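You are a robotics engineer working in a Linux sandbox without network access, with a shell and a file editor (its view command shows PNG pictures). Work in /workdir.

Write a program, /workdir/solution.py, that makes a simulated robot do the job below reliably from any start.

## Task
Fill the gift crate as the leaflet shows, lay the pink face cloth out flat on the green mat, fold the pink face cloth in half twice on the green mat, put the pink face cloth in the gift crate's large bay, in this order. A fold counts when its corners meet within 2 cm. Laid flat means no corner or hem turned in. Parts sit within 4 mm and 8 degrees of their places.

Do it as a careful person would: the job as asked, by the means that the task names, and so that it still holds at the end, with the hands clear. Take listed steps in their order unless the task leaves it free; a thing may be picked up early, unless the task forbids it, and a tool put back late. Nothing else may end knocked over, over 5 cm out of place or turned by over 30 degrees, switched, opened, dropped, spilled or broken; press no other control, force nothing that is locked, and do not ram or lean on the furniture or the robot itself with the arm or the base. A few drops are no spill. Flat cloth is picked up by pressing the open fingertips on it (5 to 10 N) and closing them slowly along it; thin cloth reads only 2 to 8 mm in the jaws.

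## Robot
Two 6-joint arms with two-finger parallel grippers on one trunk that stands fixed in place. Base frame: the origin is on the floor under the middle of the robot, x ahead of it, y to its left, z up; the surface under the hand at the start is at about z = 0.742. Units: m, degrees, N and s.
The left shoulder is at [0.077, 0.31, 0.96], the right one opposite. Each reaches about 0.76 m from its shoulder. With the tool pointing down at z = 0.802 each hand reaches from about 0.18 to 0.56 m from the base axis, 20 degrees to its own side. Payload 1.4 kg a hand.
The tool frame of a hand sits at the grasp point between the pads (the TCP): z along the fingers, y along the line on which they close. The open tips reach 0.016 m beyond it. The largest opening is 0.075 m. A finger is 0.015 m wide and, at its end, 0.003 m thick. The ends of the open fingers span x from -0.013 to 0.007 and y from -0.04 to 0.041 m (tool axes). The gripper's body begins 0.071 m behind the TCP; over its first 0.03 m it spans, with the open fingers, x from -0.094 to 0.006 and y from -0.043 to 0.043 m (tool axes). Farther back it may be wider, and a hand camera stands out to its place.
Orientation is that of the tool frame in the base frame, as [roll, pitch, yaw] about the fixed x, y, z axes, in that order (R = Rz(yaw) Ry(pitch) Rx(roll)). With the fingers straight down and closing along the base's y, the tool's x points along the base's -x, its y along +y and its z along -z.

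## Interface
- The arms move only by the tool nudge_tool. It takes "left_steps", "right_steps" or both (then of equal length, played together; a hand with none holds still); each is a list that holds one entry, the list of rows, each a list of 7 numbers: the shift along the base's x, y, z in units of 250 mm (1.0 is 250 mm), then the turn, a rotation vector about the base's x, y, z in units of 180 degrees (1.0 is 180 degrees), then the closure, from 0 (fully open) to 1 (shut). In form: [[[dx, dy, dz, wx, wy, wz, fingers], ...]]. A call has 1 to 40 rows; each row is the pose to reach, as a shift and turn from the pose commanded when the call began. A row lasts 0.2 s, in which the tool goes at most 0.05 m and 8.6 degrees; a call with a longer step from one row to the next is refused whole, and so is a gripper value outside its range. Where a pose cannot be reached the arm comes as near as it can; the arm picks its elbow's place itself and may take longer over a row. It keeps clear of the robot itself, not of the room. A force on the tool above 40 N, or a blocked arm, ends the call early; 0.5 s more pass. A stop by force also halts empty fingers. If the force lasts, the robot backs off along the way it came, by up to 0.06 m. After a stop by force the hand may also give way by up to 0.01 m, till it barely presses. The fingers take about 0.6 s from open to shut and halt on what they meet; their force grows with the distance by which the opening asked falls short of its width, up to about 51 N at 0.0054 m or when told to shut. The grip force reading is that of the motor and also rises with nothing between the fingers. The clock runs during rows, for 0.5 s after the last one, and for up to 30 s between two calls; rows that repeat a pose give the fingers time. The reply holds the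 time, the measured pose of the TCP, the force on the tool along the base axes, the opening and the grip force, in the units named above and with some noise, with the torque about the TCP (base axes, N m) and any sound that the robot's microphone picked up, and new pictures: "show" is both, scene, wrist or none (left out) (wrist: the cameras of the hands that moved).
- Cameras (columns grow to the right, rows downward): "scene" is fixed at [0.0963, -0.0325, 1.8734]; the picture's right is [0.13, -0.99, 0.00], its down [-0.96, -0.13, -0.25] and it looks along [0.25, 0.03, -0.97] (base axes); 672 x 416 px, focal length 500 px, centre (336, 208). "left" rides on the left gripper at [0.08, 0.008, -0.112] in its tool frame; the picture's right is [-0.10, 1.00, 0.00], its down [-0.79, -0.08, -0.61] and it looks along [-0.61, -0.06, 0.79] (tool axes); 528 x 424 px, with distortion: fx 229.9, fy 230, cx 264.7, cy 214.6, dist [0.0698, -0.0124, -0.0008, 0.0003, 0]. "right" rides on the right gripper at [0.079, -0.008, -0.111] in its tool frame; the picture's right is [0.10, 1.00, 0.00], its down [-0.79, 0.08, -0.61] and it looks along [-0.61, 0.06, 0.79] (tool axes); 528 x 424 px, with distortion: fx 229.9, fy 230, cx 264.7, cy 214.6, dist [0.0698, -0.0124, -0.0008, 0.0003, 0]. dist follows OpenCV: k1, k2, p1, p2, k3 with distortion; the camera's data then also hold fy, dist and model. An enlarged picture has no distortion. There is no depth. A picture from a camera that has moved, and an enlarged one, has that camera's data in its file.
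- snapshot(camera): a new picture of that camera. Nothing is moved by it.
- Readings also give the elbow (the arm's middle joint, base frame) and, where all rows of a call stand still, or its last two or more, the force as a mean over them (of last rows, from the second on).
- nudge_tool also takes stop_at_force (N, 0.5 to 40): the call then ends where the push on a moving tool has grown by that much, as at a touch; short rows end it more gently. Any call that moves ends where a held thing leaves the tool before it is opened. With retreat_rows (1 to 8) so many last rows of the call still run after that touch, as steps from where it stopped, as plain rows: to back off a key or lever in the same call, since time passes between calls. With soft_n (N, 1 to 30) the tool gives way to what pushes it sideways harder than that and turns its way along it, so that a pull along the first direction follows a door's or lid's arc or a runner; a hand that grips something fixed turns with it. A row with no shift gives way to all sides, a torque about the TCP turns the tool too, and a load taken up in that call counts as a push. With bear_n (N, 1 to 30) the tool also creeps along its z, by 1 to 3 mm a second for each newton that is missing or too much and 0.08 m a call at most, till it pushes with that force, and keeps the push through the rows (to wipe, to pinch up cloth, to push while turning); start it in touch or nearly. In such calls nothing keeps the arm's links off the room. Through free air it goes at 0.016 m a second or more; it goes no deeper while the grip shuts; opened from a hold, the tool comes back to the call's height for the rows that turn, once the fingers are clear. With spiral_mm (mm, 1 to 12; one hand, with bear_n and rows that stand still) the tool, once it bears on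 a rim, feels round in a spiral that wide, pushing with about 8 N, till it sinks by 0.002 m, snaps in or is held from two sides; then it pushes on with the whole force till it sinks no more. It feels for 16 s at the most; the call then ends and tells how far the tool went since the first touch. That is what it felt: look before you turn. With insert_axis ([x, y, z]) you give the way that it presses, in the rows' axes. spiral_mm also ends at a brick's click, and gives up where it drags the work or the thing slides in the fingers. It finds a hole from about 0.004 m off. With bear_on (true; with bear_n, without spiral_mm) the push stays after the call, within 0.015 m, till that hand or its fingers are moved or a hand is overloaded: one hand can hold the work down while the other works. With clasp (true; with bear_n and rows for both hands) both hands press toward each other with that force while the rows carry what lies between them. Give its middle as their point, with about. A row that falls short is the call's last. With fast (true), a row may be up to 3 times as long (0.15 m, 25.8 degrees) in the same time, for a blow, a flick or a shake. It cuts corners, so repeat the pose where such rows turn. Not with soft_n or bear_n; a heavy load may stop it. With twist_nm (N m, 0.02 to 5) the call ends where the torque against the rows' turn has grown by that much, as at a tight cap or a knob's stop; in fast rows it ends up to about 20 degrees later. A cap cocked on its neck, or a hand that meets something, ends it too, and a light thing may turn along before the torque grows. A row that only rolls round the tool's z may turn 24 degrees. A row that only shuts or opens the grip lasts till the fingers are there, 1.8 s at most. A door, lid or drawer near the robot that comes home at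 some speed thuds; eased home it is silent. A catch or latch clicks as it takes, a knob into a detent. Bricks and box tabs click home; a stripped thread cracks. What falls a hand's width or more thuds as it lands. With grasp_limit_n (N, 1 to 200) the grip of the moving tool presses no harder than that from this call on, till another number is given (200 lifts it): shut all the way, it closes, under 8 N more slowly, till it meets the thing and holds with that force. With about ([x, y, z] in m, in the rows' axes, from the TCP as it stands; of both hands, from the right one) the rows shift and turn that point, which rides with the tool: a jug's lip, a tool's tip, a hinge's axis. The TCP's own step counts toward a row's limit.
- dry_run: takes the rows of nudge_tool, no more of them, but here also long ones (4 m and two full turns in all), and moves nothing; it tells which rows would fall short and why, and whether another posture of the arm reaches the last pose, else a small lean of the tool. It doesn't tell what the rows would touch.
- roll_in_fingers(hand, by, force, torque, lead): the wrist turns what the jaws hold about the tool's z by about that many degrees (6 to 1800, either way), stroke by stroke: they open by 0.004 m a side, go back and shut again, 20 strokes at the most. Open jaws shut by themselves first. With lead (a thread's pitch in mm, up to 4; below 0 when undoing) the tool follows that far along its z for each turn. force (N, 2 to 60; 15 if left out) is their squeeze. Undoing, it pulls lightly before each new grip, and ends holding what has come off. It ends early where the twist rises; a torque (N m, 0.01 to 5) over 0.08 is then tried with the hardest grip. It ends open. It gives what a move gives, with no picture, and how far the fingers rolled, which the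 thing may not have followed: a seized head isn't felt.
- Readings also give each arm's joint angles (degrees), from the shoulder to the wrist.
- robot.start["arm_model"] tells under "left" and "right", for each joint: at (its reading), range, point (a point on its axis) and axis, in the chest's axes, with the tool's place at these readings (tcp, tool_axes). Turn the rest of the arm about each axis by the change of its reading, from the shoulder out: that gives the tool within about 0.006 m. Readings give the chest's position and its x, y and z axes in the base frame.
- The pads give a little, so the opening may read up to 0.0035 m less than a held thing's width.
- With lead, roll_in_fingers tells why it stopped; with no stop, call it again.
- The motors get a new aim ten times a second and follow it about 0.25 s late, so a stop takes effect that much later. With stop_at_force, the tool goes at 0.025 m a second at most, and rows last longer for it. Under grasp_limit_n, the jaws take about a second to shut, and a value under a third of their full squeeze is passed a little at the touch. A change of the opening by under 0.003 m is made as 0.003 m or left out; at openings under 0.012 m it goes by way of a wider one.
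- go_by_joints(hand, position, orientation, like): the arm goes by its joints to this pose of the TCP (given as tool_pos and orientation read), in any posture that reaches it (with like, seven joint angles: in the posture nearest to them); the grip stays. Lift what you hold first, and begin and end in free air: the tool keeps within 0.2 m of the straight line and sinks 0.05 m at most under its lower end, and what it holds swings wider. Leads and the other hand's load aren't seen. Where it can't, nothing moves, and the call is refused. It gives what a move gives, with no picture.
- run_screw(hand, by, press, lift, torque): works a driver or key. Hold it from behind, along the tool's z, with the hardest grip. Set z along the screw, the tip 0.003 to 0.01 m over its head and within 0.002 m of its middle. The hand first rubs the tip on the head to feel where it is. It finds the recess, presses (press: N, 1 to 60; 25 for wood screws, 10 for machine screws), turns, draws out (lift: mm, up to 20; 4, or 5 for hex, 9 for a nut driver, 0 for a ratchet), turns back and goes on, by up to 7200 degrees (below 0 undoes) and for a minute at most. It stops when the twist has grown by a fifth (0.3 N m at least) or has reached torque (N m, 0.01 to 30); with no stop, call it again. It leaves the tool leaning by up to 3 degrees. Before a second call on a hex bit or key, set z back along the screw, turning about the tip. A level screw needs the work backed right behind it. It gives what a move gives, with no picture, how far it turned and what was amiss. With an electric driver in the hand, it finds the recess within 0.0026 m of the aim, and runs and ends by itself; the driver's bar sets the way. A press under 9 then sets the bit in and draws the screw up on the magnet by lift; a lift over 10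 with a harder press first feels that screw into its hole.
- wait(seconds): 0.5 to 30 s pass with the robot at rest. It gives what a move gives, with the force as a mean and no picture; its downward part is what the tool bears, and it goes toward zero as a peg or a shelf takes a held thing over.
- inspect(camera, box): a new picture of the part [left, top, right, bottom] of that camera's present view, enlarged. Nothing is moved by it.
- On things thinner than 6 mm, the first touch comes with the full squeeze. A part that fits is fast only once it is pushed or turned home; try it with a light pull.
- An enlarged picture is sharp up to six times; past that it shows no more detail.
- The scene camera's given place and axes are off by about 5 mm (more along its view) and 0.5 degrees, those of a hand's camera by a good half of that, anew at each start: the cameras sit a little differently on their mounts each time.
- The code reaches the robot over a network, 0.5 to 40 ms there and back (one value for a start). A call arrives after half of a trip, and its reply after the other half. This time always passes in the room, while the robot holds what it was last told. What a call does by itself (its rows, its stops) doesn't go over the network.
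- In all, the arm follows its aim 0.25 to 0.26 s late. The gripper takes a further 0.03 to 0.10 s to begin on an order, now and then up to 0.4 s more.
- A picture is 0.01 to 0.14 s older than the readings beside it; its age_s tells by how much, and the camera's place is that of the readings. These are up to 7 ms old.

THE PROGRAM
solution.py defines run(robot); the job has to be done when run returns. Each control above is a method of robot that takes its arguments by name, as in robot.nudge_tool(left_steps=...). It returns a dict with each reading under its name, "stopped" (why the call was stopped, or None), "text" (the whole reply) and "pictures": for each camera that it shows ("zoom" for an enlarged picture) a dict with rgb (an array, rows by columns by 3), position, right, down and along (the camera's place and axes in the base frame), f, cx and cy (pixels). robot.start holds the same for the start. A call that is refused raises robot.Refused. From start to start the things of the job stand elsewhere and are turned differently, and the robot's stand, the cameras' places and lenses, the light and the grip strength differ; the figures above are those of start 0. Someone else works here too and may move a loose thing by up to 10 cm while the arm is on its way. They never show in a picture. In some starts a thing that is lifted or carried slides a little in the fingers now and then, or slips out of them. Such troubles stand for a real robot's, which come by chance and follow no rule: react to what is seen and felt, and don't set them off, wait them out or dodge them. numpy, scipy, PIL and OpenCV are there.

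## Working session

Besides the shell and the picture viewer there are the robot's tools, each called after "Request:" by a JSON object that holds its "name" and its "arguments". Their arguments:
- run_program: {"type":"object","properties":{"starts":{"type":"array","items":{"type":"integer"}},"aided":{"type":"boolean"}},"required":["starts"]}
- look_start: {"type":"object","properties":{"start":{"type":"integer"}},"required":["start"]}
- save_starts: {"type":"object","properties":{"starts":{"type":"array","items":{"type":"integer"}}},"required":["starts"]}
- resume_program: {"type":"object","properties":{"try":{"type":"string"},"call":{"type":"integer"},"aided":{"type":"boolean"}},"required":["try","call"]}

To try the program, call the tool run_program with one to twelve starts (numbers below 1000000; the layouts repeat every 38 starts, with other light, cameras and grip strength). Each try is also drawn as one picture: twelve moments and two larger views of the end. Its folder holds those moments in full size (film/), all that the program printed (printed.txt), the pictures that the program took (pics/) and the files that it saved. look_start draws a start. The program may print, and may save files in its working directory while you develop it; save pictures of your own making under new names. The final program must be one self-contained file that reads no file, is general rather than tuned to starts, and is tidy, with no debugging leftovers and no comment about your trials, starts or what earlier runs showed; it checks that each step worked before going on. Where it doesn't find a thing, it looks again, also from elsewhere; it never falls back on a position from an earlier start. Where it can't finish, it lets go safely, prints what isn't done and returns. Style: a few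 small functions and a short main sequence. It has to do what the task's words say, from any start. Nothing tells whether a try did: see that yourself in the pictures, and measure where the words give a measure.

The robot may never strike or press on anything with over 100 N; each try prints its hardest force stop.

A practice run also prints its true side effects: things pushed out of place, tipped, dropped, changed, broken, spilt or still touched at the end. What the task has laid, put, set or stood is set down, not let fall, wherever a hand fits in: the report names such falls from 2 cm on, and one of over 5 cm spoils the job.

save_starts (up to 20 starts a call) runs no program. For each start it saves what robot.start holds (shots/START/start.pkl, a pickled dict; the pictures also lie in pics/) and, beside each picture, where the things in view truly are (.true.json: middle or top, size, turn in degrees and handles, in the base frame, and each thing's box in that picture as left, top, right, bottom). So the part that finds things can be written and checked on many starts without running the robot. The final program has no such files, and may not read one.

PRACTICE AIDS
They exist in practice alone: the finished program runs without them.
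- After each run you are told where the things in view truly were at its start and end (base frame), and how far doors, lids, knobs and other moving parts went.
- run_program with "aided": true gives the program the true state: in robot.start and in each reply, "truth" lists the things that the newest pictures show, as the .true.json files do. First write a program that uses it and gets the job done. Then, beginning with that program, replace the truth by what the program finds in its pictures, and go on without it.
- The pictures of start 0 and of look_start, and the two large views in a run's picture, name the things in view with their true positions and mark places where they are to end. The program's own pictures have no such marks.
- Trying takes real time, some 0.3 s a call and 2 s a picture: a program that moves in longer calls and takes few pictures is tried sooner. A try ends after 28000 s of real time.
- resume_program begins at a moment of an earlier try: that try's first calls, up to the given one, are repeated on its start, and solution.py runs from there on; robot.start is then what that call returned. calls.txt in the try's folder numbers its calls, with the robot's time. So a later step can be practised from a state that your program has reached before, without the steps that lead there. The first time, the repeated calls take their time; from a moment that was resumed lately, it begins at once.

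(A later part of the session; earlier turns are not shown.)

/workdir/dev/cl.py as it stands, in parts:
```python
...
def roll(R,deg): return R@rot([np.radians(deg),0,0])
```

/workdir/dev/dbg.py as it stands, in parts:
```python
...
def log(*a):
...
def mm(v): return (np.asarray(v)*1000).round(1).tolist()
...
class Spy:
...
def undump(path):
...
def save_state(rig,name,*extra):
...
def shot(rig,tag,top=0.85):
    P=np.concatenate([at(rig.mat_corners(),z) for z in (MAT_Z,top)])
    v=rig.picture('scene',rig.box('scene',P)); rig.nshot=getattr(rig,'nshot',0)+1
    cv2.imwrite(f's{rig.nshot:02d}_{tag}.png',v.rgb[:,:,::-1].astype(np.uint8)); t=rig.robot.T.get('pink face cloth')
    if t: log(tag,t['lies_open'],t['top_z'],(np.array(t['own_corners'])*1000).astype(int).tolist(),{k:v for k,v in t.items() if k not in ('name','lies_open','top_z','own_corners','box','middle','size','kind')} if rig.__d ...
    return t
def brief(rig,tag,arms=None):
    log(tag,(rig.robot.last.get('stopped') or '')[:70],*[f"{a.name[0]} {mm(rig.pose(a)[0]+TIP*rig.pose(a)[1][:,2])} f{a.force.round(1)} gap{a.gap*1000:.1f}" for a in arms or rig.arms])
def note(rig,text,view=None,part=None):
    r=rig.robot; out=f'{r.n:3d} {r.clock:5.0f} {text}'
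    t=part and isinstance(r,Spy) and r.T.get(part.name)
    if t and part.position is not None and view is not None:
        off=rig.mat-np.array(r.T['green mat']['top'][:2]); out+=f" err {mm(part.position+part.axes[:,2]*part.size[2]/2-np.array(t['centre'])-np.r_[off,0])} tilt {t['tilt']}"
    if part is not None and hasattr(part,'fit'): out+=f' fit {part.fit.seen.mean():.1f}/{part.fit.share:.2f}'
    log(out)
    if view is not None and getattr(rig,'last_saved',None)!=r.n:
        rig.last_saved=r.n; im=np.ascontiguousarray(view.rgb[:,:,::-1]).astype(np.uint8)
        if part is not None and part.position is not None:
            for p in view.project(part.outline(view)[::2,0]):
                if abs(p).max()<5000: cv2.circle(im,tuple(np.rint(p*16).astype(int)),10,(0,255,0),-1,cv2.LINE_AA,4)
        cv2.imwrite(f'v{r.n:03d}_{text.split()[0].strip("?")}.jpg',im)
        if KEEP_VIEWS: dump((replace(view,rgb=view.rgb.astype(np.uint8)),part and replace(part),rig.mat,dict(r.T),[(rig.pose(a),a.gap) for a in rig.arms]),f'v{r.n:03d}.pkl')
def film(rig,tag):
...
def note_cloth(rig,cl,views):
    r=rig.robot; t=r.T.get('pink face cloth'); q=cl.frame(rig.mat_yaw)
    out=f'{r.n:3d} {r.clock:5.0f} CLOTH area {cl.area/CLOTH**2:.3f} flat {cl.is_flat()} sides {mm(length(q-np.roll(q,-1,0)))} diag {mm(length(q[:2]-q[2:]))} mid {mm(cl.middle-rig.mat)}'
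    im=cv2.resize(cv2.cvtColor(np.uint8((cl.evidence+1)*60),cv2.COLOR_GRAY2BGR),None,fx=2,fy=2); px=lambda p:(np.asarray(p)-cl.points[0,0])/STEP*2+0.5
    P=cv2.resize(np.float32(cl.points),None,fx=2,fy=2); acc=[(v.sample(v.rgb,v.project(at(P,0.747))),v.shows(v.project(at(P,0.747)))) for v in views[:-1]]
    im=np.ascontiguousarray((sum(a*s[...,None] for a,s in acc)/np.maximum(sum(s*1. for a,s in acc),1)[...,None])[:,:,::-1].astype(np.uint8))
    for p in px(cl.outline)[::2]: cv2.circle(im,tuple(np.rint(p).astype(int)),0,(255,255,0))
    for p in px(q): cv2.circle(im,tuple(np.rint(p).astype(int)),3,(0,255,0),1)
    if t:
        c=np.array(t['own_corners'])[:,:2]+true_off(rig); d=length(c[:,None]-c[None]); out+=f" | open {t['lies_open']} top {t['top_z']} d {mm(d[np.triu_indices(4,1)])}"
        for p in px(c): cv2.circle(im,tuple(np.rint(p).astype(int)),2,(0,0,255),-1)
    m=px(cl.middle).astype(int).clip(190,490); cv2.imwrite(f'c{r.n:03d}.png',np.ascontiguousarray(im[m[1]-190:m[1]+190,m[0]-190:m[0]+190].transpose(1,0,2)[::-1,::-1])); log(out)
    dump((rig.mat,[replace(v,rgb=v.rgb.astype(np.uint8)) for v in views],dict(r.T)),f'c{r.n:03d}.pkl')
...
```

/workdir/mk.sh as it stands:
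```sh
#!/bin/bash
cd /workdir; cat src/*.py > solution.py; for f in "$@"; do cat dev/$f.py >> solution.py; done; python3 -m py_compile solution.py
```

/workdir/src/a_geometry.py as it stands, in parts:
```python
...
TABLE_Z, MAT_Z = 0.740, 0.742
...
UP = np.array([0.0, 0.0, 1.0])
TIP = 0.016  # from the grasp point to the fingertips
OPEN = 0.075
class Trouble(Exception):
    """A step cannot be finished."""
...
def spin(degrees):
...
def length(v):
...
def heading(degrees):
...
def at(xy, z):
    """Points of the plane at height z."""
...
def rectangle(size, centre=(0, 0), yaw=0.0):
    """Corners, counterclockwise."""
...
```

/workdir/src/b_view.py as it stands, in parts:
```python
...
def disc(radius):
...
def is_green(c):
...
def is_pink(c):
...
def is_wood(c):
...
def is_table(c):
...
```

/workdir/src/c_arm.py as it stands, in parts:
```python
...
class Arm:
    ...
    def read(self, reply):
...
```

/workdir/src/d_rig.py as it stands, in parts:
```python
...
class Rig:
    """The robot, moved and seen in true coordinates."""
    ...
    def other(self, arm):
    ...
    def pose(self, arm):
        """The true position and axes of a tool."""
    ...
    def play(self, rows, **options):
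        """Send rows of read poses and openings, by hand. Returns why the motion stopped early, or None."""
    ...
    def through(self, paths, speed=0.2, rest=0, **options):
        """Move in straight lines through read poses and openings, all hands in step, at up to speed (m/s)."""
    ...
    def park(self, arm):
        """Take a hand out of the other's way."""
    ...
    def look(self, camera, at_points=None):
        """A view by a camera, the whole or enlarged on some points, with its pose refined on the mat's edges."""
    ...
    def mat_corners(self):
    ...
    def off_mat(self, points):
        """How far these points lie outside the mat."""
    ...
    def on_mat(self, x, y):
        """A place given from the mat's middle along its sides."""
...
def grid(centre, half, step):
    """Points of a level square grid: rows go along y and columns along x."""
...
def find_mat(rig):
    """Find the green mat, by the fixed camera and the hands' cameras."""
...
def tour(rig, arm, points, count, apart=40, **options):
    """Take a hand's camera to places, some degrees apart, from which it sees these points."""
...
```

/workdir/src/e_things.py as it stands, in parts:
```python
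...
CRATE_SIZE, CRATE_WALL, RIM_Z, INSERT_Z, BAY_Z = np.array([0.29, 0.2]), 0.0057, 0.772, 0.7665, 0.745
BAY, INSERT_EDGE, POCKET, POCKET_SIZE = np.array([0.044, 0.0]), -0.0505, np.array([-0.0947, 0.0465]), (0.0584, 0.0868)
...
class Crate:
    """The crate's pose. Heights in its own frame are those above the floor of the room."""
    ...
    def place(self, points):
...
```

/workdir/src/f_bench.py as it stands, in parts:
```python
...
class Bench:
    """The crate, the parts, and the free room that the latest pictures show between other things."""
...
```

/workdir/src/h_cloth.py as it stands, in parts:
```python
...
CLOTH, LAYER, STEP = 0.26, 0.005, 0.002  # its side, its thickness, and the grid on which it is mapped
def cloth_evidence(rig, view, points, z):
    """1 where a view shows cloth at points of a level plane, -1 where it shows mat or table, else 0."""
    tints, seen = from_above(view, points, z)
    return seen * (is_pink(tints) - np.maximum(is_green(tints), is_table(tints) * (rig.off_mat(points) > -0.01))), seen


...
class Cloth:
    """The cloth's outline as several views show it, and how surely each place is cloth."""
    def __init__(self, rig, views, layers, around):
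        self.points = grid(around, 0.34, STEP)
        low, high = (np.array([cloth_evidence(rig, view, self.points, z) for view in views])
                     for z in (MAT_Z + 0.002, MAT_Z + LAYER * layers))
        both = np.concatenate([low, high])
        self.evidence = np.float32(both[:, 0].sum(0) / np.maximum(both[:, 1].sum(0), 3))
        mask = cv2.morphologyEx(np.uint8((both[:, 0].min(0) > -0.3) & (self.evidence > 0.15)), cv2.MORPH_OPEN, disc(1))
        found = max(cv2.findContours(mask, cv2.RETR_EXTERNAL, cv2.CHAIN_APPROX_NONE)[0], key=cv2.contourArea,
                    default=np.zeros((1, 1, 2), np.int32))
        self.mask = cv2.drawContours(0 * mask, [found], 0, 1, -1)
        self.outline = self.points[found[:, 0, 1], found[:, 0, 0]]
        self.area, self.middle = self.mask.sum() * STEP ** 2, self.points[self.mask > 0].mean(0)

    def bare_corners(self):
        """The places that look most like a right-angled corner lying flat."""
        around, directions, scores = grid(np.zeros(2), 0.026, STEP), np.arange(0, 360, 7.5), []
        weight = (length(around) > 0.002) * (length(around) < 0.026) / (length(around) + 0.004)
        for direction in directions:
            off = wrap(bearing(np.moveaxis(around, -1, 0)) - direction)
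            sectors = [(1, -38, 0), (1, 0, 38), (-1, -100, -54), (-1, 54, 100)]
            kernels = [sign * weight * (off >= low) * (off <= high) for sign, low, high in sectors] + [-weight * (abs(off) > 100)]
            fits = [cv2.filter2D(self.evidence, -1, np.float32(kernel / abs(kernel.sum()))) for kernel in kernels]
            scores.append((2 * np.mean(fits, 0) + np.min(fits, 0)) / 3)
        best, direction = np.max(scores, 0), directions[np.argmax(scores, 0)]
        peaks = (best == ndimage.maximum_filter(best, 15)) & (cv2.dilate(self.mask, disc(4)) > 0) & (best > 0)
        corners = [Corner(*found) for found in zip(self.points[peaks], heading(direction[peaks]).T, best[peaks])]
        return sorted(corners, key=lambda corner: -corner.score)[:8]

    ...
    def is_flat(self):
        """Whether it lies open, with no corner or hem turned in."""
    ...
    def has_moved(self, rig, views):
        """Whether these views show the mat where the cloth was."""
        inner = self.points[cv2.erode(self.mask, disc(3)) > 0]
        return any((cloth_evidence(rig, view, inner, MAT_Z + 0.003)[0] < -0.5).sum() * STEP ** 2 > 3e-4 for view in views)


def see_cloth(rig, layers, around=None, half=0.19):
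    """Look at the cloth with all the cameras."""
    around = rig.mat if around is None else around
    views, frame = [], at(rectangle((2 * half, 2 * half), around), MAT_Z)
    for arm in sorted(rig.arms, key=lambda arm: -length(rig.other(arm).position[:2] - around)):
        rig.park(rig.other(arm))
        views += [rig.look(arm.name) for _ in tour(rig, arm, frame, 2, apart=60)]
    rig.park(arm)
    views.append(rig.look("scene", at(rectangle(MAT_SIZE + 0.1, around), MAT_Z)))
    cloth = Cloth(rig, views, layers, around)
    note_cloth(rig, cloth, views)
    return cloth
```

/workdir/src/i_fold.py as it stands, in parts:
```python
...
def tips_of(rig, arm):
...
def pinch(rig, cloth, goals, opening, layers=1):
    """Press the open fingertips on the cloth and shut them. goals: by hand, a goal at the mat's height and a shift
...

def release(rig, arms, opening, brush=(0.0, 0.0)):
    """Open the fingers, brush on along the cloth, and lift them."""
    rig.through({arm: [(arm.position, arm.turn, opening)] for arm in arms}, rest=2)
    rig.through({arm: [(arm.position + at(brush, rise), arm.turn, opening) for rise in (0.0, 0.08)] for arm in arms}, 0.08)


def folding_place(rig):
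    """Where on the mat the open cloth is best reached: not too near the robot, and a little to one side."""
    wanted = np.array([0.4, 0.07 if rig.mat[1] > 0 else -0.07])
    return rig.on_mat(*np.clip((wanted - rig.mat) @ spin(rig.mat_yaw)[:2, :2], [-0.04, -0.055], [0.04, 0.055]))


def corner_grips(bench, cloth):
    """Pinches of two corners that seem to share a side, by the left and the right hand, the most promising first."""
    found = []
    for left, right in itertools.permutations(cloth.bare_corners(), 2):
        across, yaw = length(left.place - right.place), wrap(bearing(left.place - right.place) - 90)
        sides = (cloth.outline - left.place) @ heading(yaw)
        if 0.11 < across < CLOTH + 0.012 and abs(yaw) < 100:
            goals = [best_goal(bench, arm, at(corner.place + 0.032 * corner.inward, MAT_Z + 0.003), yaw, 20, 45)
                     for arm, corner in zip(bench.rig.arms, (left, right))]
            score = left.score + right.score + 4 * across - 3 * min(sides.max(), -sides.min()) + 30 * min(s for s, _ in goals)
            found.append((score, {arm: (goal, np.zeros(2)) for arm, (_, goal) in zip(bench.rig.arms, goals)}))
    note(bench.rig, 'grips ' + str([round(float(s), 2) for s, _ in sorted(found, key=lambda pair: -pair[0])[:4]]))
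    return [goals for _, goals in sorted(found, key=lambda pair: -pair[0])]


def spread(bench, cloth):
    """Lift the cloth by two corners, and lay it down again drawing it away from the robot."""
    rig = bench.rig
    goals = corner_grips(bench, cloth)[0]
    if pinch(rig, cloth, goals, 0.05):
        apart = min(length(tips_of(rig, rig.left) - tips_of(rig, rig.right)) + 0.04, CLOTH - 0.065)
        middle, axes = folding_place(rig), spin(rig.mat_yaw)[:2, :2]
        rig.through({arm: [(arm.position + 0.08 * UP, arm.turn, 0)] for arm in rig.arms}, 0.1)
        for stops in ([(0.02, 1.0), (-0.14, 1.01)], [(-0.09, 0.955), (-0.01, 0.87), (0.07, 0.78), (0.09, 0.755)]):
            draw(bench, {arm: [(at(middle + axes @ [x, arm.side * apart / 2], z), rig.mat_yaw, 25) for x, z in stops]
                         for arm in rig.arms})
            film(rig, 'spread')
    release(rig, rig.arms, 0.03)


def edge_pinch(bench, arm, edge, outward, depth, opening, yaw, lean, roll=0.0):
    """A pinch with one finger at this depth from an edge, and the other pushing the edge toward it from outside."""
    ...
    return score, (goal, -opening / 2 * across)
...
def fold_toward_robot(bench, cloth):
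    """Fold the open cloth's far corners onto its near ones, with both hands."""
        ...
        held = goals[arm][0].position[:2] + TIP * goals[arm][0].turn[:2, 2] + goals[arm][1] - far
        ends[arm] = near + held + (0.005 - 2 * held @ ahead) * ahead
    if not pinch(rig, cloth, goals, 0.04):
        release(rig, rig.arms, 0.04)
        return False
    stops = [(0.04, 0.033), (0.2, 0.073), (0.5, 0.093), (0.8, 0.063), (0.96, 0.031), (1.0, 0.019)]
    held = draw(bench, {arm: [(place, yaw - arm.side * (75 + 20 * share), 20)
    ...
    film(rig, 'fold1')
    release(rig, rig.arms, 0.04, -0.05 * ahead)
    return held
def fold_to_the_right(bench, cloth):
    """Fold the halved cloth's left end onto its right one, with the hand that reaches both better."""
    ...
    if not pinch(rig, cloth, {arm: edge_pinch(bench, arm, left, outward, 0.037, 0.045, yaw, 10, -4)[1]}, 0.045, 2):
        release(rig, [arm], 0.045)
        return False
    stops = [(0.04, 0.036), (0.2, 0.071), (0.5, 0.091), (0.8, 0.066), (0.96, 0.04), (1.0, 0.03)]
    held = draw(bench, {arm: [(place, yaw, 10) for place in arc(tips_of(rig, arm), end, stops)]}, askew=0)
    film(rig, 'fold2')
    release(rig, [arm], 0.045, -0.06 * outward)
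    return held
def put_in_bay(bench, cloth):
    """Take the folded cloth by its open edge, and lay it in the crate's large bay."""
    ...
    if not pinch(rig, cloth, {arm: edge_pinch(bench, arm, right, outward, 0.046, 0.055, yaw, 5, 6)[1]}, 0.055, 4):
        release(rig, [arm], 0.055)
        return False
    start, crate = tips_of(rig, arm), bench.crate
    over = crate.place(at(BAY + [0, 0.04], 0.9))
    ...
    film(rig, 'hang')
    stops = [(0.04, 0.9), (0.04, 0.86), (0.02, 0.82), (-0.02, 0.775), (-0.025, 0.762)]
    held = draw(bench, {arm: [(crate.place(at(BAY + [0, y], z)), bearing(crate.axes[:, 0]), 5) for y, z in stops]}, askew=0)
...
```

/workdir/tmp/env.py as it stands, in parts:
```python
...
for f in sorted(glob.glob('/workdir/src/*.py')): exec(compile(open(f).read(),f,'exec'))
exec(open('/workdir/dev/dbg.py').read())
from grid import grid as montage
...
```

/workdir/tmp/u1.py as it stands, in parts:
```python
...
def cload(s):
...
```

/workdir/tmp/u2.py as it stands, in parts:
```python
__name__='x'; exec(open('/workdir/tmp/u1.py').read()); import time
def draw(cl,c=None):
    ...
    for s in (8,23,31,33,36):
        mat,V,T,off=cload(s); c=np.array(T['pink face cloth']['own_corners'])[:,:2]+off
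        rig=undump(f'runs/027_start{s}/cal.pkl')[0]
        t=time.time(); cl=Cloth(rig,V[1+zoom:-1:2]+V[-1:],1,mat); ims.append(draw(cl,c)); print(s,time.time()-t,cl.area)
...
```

View /workdir/tmp/a.png

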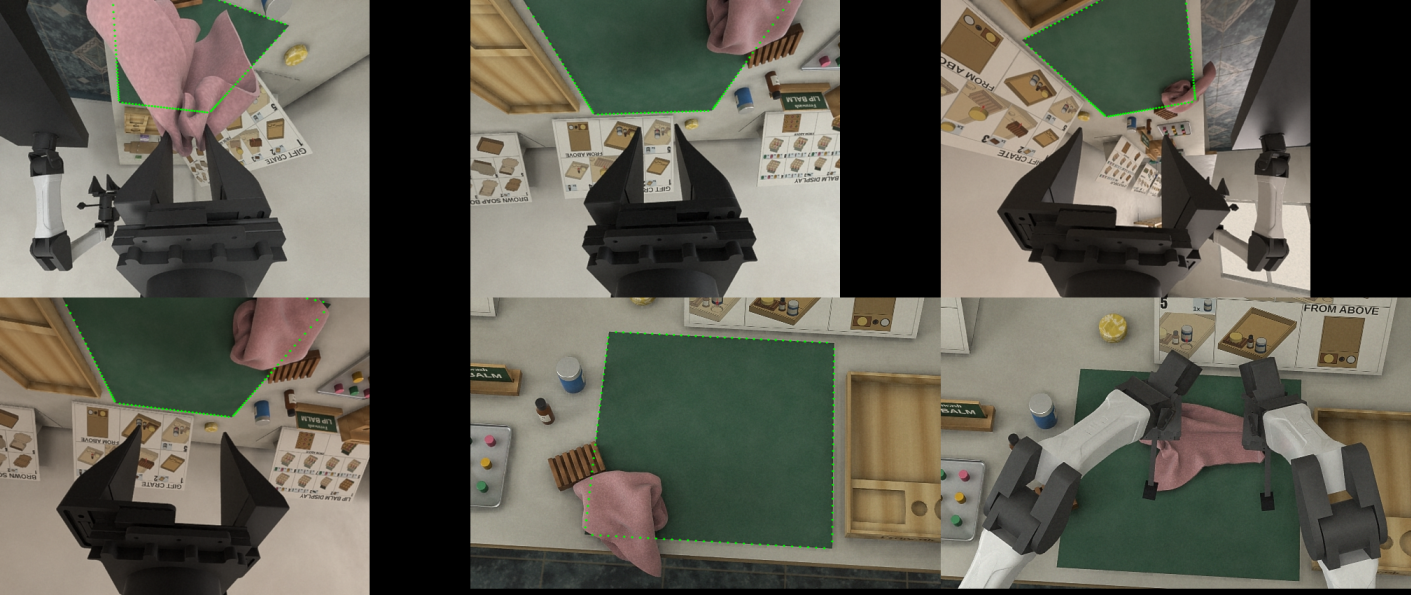

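```bash
cd /workdir
python3 - <<'E'
p='/workdir/src/h_cloth.py'; s=open(p).read()
s=s.replace('''    return seen * (is_pink(tints) - np.maximum(is_green(tints), is_table(tints) * (rig.off_mat(points) > -0.01))), seen''','''    beside = np.maximum(is_table(tints), is_wood(tints)) * (rig.off_mat(points) > -0.01)
    return seen * (is_pink(tints) - np.maximum(is_green(tints), beside)), seen''')
s=s.replace("where it shows mat or table, else 0","where it shows mat, table or crate, else 0")
s=s.replace("grid(np.zeros(2), 0.026, STEP)","grid(np.zeros(2), 0.04, STEP)").replace("(length(around) < 0.026) / (length(around) + 0.004)","(length(around) < 0.04) / (length(around) + 0.004)")
open(p,'w').write(s)
E
cat > tmp/u4.py <<'E'
__name__='y'; exec(open('/workdir/tmp/u2.py').read().replace("__name__='x';",""))
class R: n=0; clock=0
def crumples():
    for s in (8,23,31,33,36):
        mat,V,T,off=cload(s); yield s,undump(f'runs/027_start{s}/cal.pkl')[0],V[1:-1:2]+V[-1:],T
    for s in (8,5,1,23,33):
        mat,V,T=undump(sorted(glob.glob(f'runs/028_start{s}/c0*.pkl'))[0]); rig=undump(f'runs/027_start8/cal.pkl')[0]; rig.mat=mat
        for v in V: v.rgb=v.rgb.astype(np.float32)
        yield s,rig,V,T
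ims=[]
for s,rig,V,T in crumples():
    off=rig.mat-np.array(T['green mat']['top'][:2]); c=np.array(T['pink face cloth']['own_corners'])[:,:2]+off
    cl=Cloth(rig,V,1,rig.mat); K=cl.bare_corners(); ims.append(draw(cl,c))
    print(s,[(int(np.argmin(length(c-k.place))) if length(c-k.place).min()<0.012 else '-',round(float(k.score),2)) for k in K])
montage(ims,5,'tmp/a.png',0.8)
E
python3 tmp/u4.py
```

```text
Traceback (most recent call last):
  File "/workdir/tmp/u4.py", line 1, in <module>
    __name__='y'; exec(open('/workdir/tmp/u2.py').read().replace("__name__='x';",""))
                  ~~~~^^^^^^^^^^^^^^^^^^^^^^^^^^^^^^^^^^^^^^^^^^^^^^^^^^^^^^^^^^^^^^^
  File "<string>", line 1
    exec(open('/workdir/tmp/u1.py').read()); import time
IndentationError: unexpected indent
```

```bash
cd /workdir && sed -i "s/replace(\"__name__='x';\",\"\")/replace(\"__name__='x'; \",\"\")/" tmp/u4.py && python3 tmp/u4.py
```

```text
8 [(2, 0.92), (3, 0.84), ('-', 0.79)]
23 [(2, 0.92), (3, 0.9)]
31 [(2, 0.9), (3, 0.81)]
33 [(3, 0.94), (2, 0.91)]
36 [(2, 0.89), (3, 0.87)]
8 [(2, 0.91), (3, 0.82), ('-', 0.81), ('-', 0.81)]
5 [(2, 0.86)]
1 [(3, 0.89), (2, 0.89), ('-', 0.78)]
23 [(2, 0.92), (3, 0.88), ('-', 0.8), ('-', 0.7)]
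33 [(3, 0.94), (2, 0.91)]
```

```bash
cd /workdir && python3 - <<'E'
p='/workdir/src/h_cloth.py'; s=open(p).read()
s=s.replace('''        best, direction = np.max(scores, 0), directions[np.argmax(scores, 0)]
        peaks = (best == ndimage.maximum_filter(best, 15)) & (cv2.dilate(self.mask, disc(4)) > 0) & (best > 0)
''','''        best, direction = np.max(scores, 0) * cv2.dilate(self.mask, disc(2)), directions[np.argmax(scores, 0)]
        peaks = (best == ndimage.maximum_filter(best, 15)) & (best > 0.3)
''')
open(p,'w').write(s)
E
python3 tmp/u4.py
```

```text
8 [(2, 0.92), (3, 0.77), ('-', 0.66), ('-', 0.61), ('-', 0.6), ('-', 0.57), ('-', 0.44), ('-', 0.37)]
23 [(2, 0.92), (3, 0.89), ('-', 0.59), (1, 0.58), ('-', 0.58), ('-', 0.52), ('-', 0.47), ('-', 0.38)]
31 [(2, 0.9), (3, 0.79), ('-', 0.66), ('-', 0.62), ('-', 0.51), ('-', 0.51), ('-', 0.45), ('-', 0.34)]
33 [(2, 0.91), (3, 0.89), ('-', 0.6), ('-', 0.53), (1, 0.53), ('-', 0.52), ('-', 0.49), ('-', 0.33)]
36 [(2, 0.85), (3, 0.85), ('-', 0.59), ('-', 0.56), (1, 0.53), ('-', 0.41)]
8 [(2, 0.91), (3, 0.8), ('-', 0.71), ('-', 0.7), ('-', 0.65), ('-', 0.43)]
5 [(2, 0.86), (3, 0.57), ('-', 0.44), (1, 0.43), ('-', 0.43), ('-', 0.36)]
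1 [(2, 0.89), (3, 0.89), ('-', 0.68), (1, 0.49), ('-', 0.33), ('-', 0.32), ('-', 0.31)]
23 [(2, 0.92), (3, 0.85), ('-', 0.69), (1, 0.55), ('-', 0.55), ('-', 0.55), ('-', 0.54), ('-', 0.38)]
33 [(2, 0.91), (3, 0.89), ('-', 0.59), ('-', 0.57), ('-', 0.55), (1, 0.52), ('-', 0.46), (0, 0.35)]
```

View /workdir/tmp/a.png

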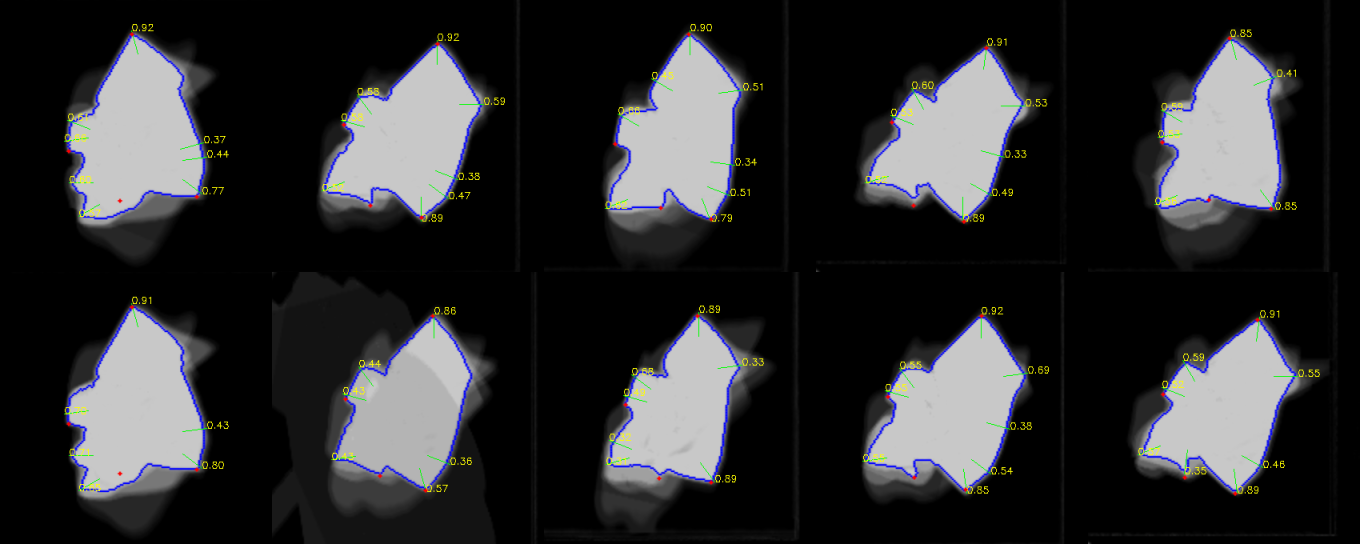

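```bash
cd /workdir && python3 - <<'E'
p='/workdir/src/h_cloth.py'; s=open(p).read()
s=s.replace("np.maximum(is_green(tints), beside)), seen","np.maximum(is_green(tints), beside))")
s=s.replace('''        low, high = (np.array([cloth_evidence(rig, view, self.points, z) for view in views])
                     for z in (MAT_Z + 0.002, MAT_Z + LAYER * layers))
        both = np.concatenate([low, high])
        self.evidence = np.float32(both[:, 0].sum(0) / np.maximum(both[:, 1].sum(0), 3))
        mask = cv2.morphologyEx(np.uint8((both[:, 0].min(0) > -0.3) & (self.evidence > 0.15)), cv2.MORPH_OPEN, disc(1))
''','''        sights = np.array([cloth_evidence(rig, view, self.points, z)
                           for view in views for z in (MAT_Z + 0.002, MAT_Z + LAYER * layers)])
        self.evidence = np.float32(sights.sum(0) / np.maximum(abs(sights).sum(0), 3))
        mask = cv2.morphologyEx(np.uint8((sights.min(0) > -0.3) & (self.evidence > 0.3)), cv2.MORPH_OPEN, disc(1))
''')
s=s.replace("MAT_Z + 0.003)[0] < -0.5","MAT_Z + 0.003) < -0.5")
i=s.index("def see_cloth")
s=s[:i]+'''def see_cloth(rig, layers, expected):
    """Look at the cloth with all the cameras: within these corners, and again where it reaches beyond them."""
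    for _ in range(3):
        views, middle = [], expected.mean(0)
        frame = at(expected + 0.025 * np.sign(expected - middle), MAT_Z)
        for arm in sorted(rig.arms, key=lambda arm: length(arm.position[:2] - middle)):
            rig.park(rig.other(arm))
            views += [rig.look(arm.name) for _ in tour(rig, arm, frame, 2, apart=55)]
        rig.park(arm)
        views.append(rig.look("scene", at(rectangle((0.5, 0.5), middle), MAT_Z)))
        cloth = Cloth(rig, views, layers, middle)
        note_cloth(rig, cloth, views)
        if cloth.area < 0.15 * CLOTH ** 2:
            expected = rig.mat_corners()
        elif (abs(cloth.outline - middle) < abs(expected - middle).max(0) + 0.045).all():
            return cloth
        else:
            expected = cloth.frame(0)
    raise Trouble("the cloth was not found")
'''
open(p,'w').write(s)
p='/workdir/src/i_fold.py'; s=open(p).read()
i=s.index("def release"); j=s.index("def folding_place")
s=s[:i]+'''def release(rig, arms, opening=OPEN, ahead=np.zeros(2), brush=0.0):
    """Open the fingers so that only the one ahead moves, brush on that way over the cloth, and lift them."""
    steps = {arm: [(opening - arm.gap) / 2 * t for t in (0.25, 0.5, 0.75, 1, 1)] for arm in arms}
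    rig.play({arm: [(arm.position + at(step * ahead, 0.002), arm.turn, arm.gap + 2 * step) for step in steps[arm]] for arm in arms})
    film(rig, 'open')
    rig.through({arm: [(arm.position + at(brush * ahead, rise), arm.turn, opening) for rise in (0.004, 0.08)] for arm in arms}, 0.08)


def let_lie(rig, arms):
    """Give up a pinch without dragging the cloth."""
    rig.through({arm: [(arm.position + 0.015 * UP, arm.turn, arm.opening)] for arm in arms}, 0.1)
    release(rig, arms)
    return False


'''+s[j:]
s=s.replace("score = left.score + right.score + 4 * across","score = 2 * (left.score + right.score) + 4 * across")
i=s.index("    if pinch(rig, cloth, goals, 0.05):"); j=s.index("def edge_pinch")
s=s[:i]+'''    if not pinch(rig, cloth, goals, 0.05) or max(arm.gap for arm in rig.arms) > 0.011:
        return let_lie(rig, rig.arms)
    apart = min(length(tips_of(rig, rig.left) - tips_of(rig, rig.right)) + 0.04, CLOTH - 0.065)
    middle, axes = folding_place(rig), spin(rig.mat_yaw)[:2, :2]
    rig.through({arm: [(arm.position + 0.08 * UP, arm.turn, 0)] for arm in rig.arms}, 0.1)
    for stops in ([(0.02, 1.0), (-0.14, 1.01)], [(-0.09, 0.955), (-0.01, 0.87), (0.07, 0.785), (0.095, 0.768)]):
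        draw(bench, {arm: [(at(middle + axes @ [x, arm.side * apart / 2], z), rig.mat_yaw, 25) for x, z in stops]
                     for arm in rig.arms})
    release(rig, rig.arms)


'''+s[j:]
s=s.replace("[-0.04, -0.055], [0.04, 0.055]","[-0.025, -0.045], [0.04, 0.045]")
s=s.replace('''        ends[arm] = near + held + (0.005 - 2 * held @ ahead) * ahead
    if not pinch(rig, cloth, goals, 0.04):
        release(rig, rig.arms, 0.04)
        return False
''','''        ends[arm] = near + held + (0.005 - 2 * held @ ahead) * ahead + 0.006 * heading(yaw - 90)
    if not pinch(rig, cloth, goals, 0.04):
        return let_lie(rig, rig.arms)
''')
s=s.replace("(0.96, 0.031), (1.0, 0.019)]","(0.96, 0.035), (1.0, 0.027)]")
s=s.replace("release(rig, rig.arms, 0.04, -0.05 * ahead)","release(rig, rig.arms, 0.05, -ahead, 0.03)")
s=s.replace('''        release(rig, [arm], 0.045)
        return False
''','''        return let_lie(rig, [arm])
''').replace('''        release(rig, [arm], 0.055)
        return False
''','''        return let_lie(rig, [arm])
''')
s=s.replace("(0.96, 0.04), (1.0, 0.03)]","(0.96, 0.045), (1.0, 0.038)]")
s=s.replace("release(rig, [arm], 0.045, -0.06 * outward)","release(rig, [arm], 0.055, -outward, 0.035)")
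s=s.replace("(-0.02, 0.775), (-0.025, 0.762)]","(-0.015, 0.78), (-0.02, 0.772)]")
s=s.replace("release(rig, [arm], 0.055)\n    return held","release(rig, [arm], 0.055, -crate.axes[:2, 1])\n    return held")
open(p,'w').write(s)
p='/workdir/dev/dbg.py'; s=open(p).read()
s=s.replace('''d {mm(d[np.triu_indices(4,1)])}"''','''{offs(t)}"''')
s=s.replace('''    if t: log(tag,t['lies_open'],t['top_z'],(np.array(t['own_corners'])*1000).astype(int).tolist(),{k:v for k,v in t.items() if k not in ('name','lies_open','top_z','own_corners','box','middle','size','kind')} if rig.__dict__.pop('full',0) else '')''','''    if t: log('  film',tag,t['lies_open'],t['top_z'],offs(t))''')
s=s.replace("sides {mm(length(q-np.roll(q,-1,0)))} diag {mm(length(q[:2]-q[2:]))} mid {mm(cl.middle-rig.mat)}","{mi(length(q-np.roll(q,-1,0)))} {mi(length(q[:2]-q[2:]))} mid {mi(cl.middle-rig.mat)}").replace("CLOTH area","CLOTH").replace("flat {cl.is_flat()}","{'FLAT' if cl.is_flat() else ''}")
s+='''
def mi(v): return str(np.rint(np.asarray(v)*1000).astype(int).tolist()).replace(' ','')
def offs(t):
    c=np.array(t['own_corners'])[:,:2]; d=length(c[:,None]-c[None])
    if t['lies_open']>0.7: return 'd '+mi(d[np.triu_indices(4,1)])
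    return f"30{mi(c[3]-c[0])} 21{mi(c[2]-c[1])} 01{mi(c[0]-c[1])} 32{mi(c[3]-c[2])} c1{mi(c[1])}"+(f' MAX {d.max()*1000:.0f}' if d.max()<0.1 else '')
'''
s=s.replace('''log(tag,(rig.robot.last.get('stopped') or '')[:70],''','''log(tag,(rig.robot.last.get('stopped') or '')[:70] if 'touch' not in tag else '',''').replace("{mm(rig.pose(a)[0]+TIP*rig.pose(a)[1][:,2])} f{a.force.round(1)}","{mi(rig.pose(a)[0]+TIP*rig.pose(a)[1][:,2])} f{mi(a.force/1000)}")
open(p,'w').write(s)
E
cat > dev/c2.py <<'E'
def cloth_only(robot):
    rig=Rig(Spy(robot)); find_mat(rig); rig.look('scene'); bench=Bench(rig)
    bench.crate=Crate(at(rig.on_mat(-0.025,-0.325),RIM_Z),spin(rig.mat_yaw))
    for p in bench.parts: p.position=bench.crate.place(p.place); bench.seated.append(p)
    return rig,bench
def run(robot):
    rig,bench=cloth_only(robot); where=rectangle((0.25,0.3),rig.mat)
    for i in range(3):
        cloth=see_cloth(rig,1,where)
        if cloth.is_flat(): break
        spread(bench,cloth); where=rectangle((CLOTH,CLOTH),folding_place(rig))
    else: return
    save_state(rig,'flat',bench,cloth); q=cloth.frame(0)
    if not fold_toward_robot(bench,cloth): return
    cloth=see_cloth(rig,2,np.array([q[0],(q[0]+q[1])/2,(q[2]+q[3])/2,q[3]])); save_state(rig,'fold1',bench,cloth); q=cloth.frame(0)
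    if not fold_to_the_right(bench,cloth): return
    cloth=see_cloth(rig,4,np.array([q[0],q[1],(q[1]+q[2])/2,(q[0]+q[3])/2])); save_state(rig,'fold2',bench,cloth)
    put_in_bay(bench,cloth)
    see_cloth(rig,4,rectangle((0.14,0.14),bench.crate.place(at(BAY,0))[:2]))
E
python3 tmp/u4.py | cut -c1-60; ./mk.sh dbg c2
```

```text
8 [(2, 0.96), (3, 0.85), ('-', 0.67), ('-', 0.62), ('-', 0.6
23 [(2, 0.97), (3, 0.95), ('-', 0.63), (1, 0.61), ('-', 0.6)
31 [(2, 0.96), (3, 0.83), (1, 0.71), ('-', 0.71), ('-', 0.67
33 [(2, 0.97), (3, 0.94), ('-', 0.64), ('-', 0.56), ('-', 0.
36 [(3, 0.94), (2, 0.92), ('-', 0.61), ('-', 0.61), (1, 0.55
8 [(2, 0.96), (3, 0.89), ('-', 0.76), (1, 0.72), ('-', 0.71)
5 [(2, 0.94), (3, 0.77), ('-', 0.59), (1, 0.56), ('-', 0.56)
1 [(3, 0.96), (2, 0.95), ('-', 0.76), (1, 0.53), ('-', 0.37)
23 [(2, 0.98), (3, 0.93), ('-', 0.75), ('-', 0.63), ('-', 0.
33 [(2, 0.97), (3, 0.93), ('-', 0.62), ('-', 0.61), ('-', 0.
```

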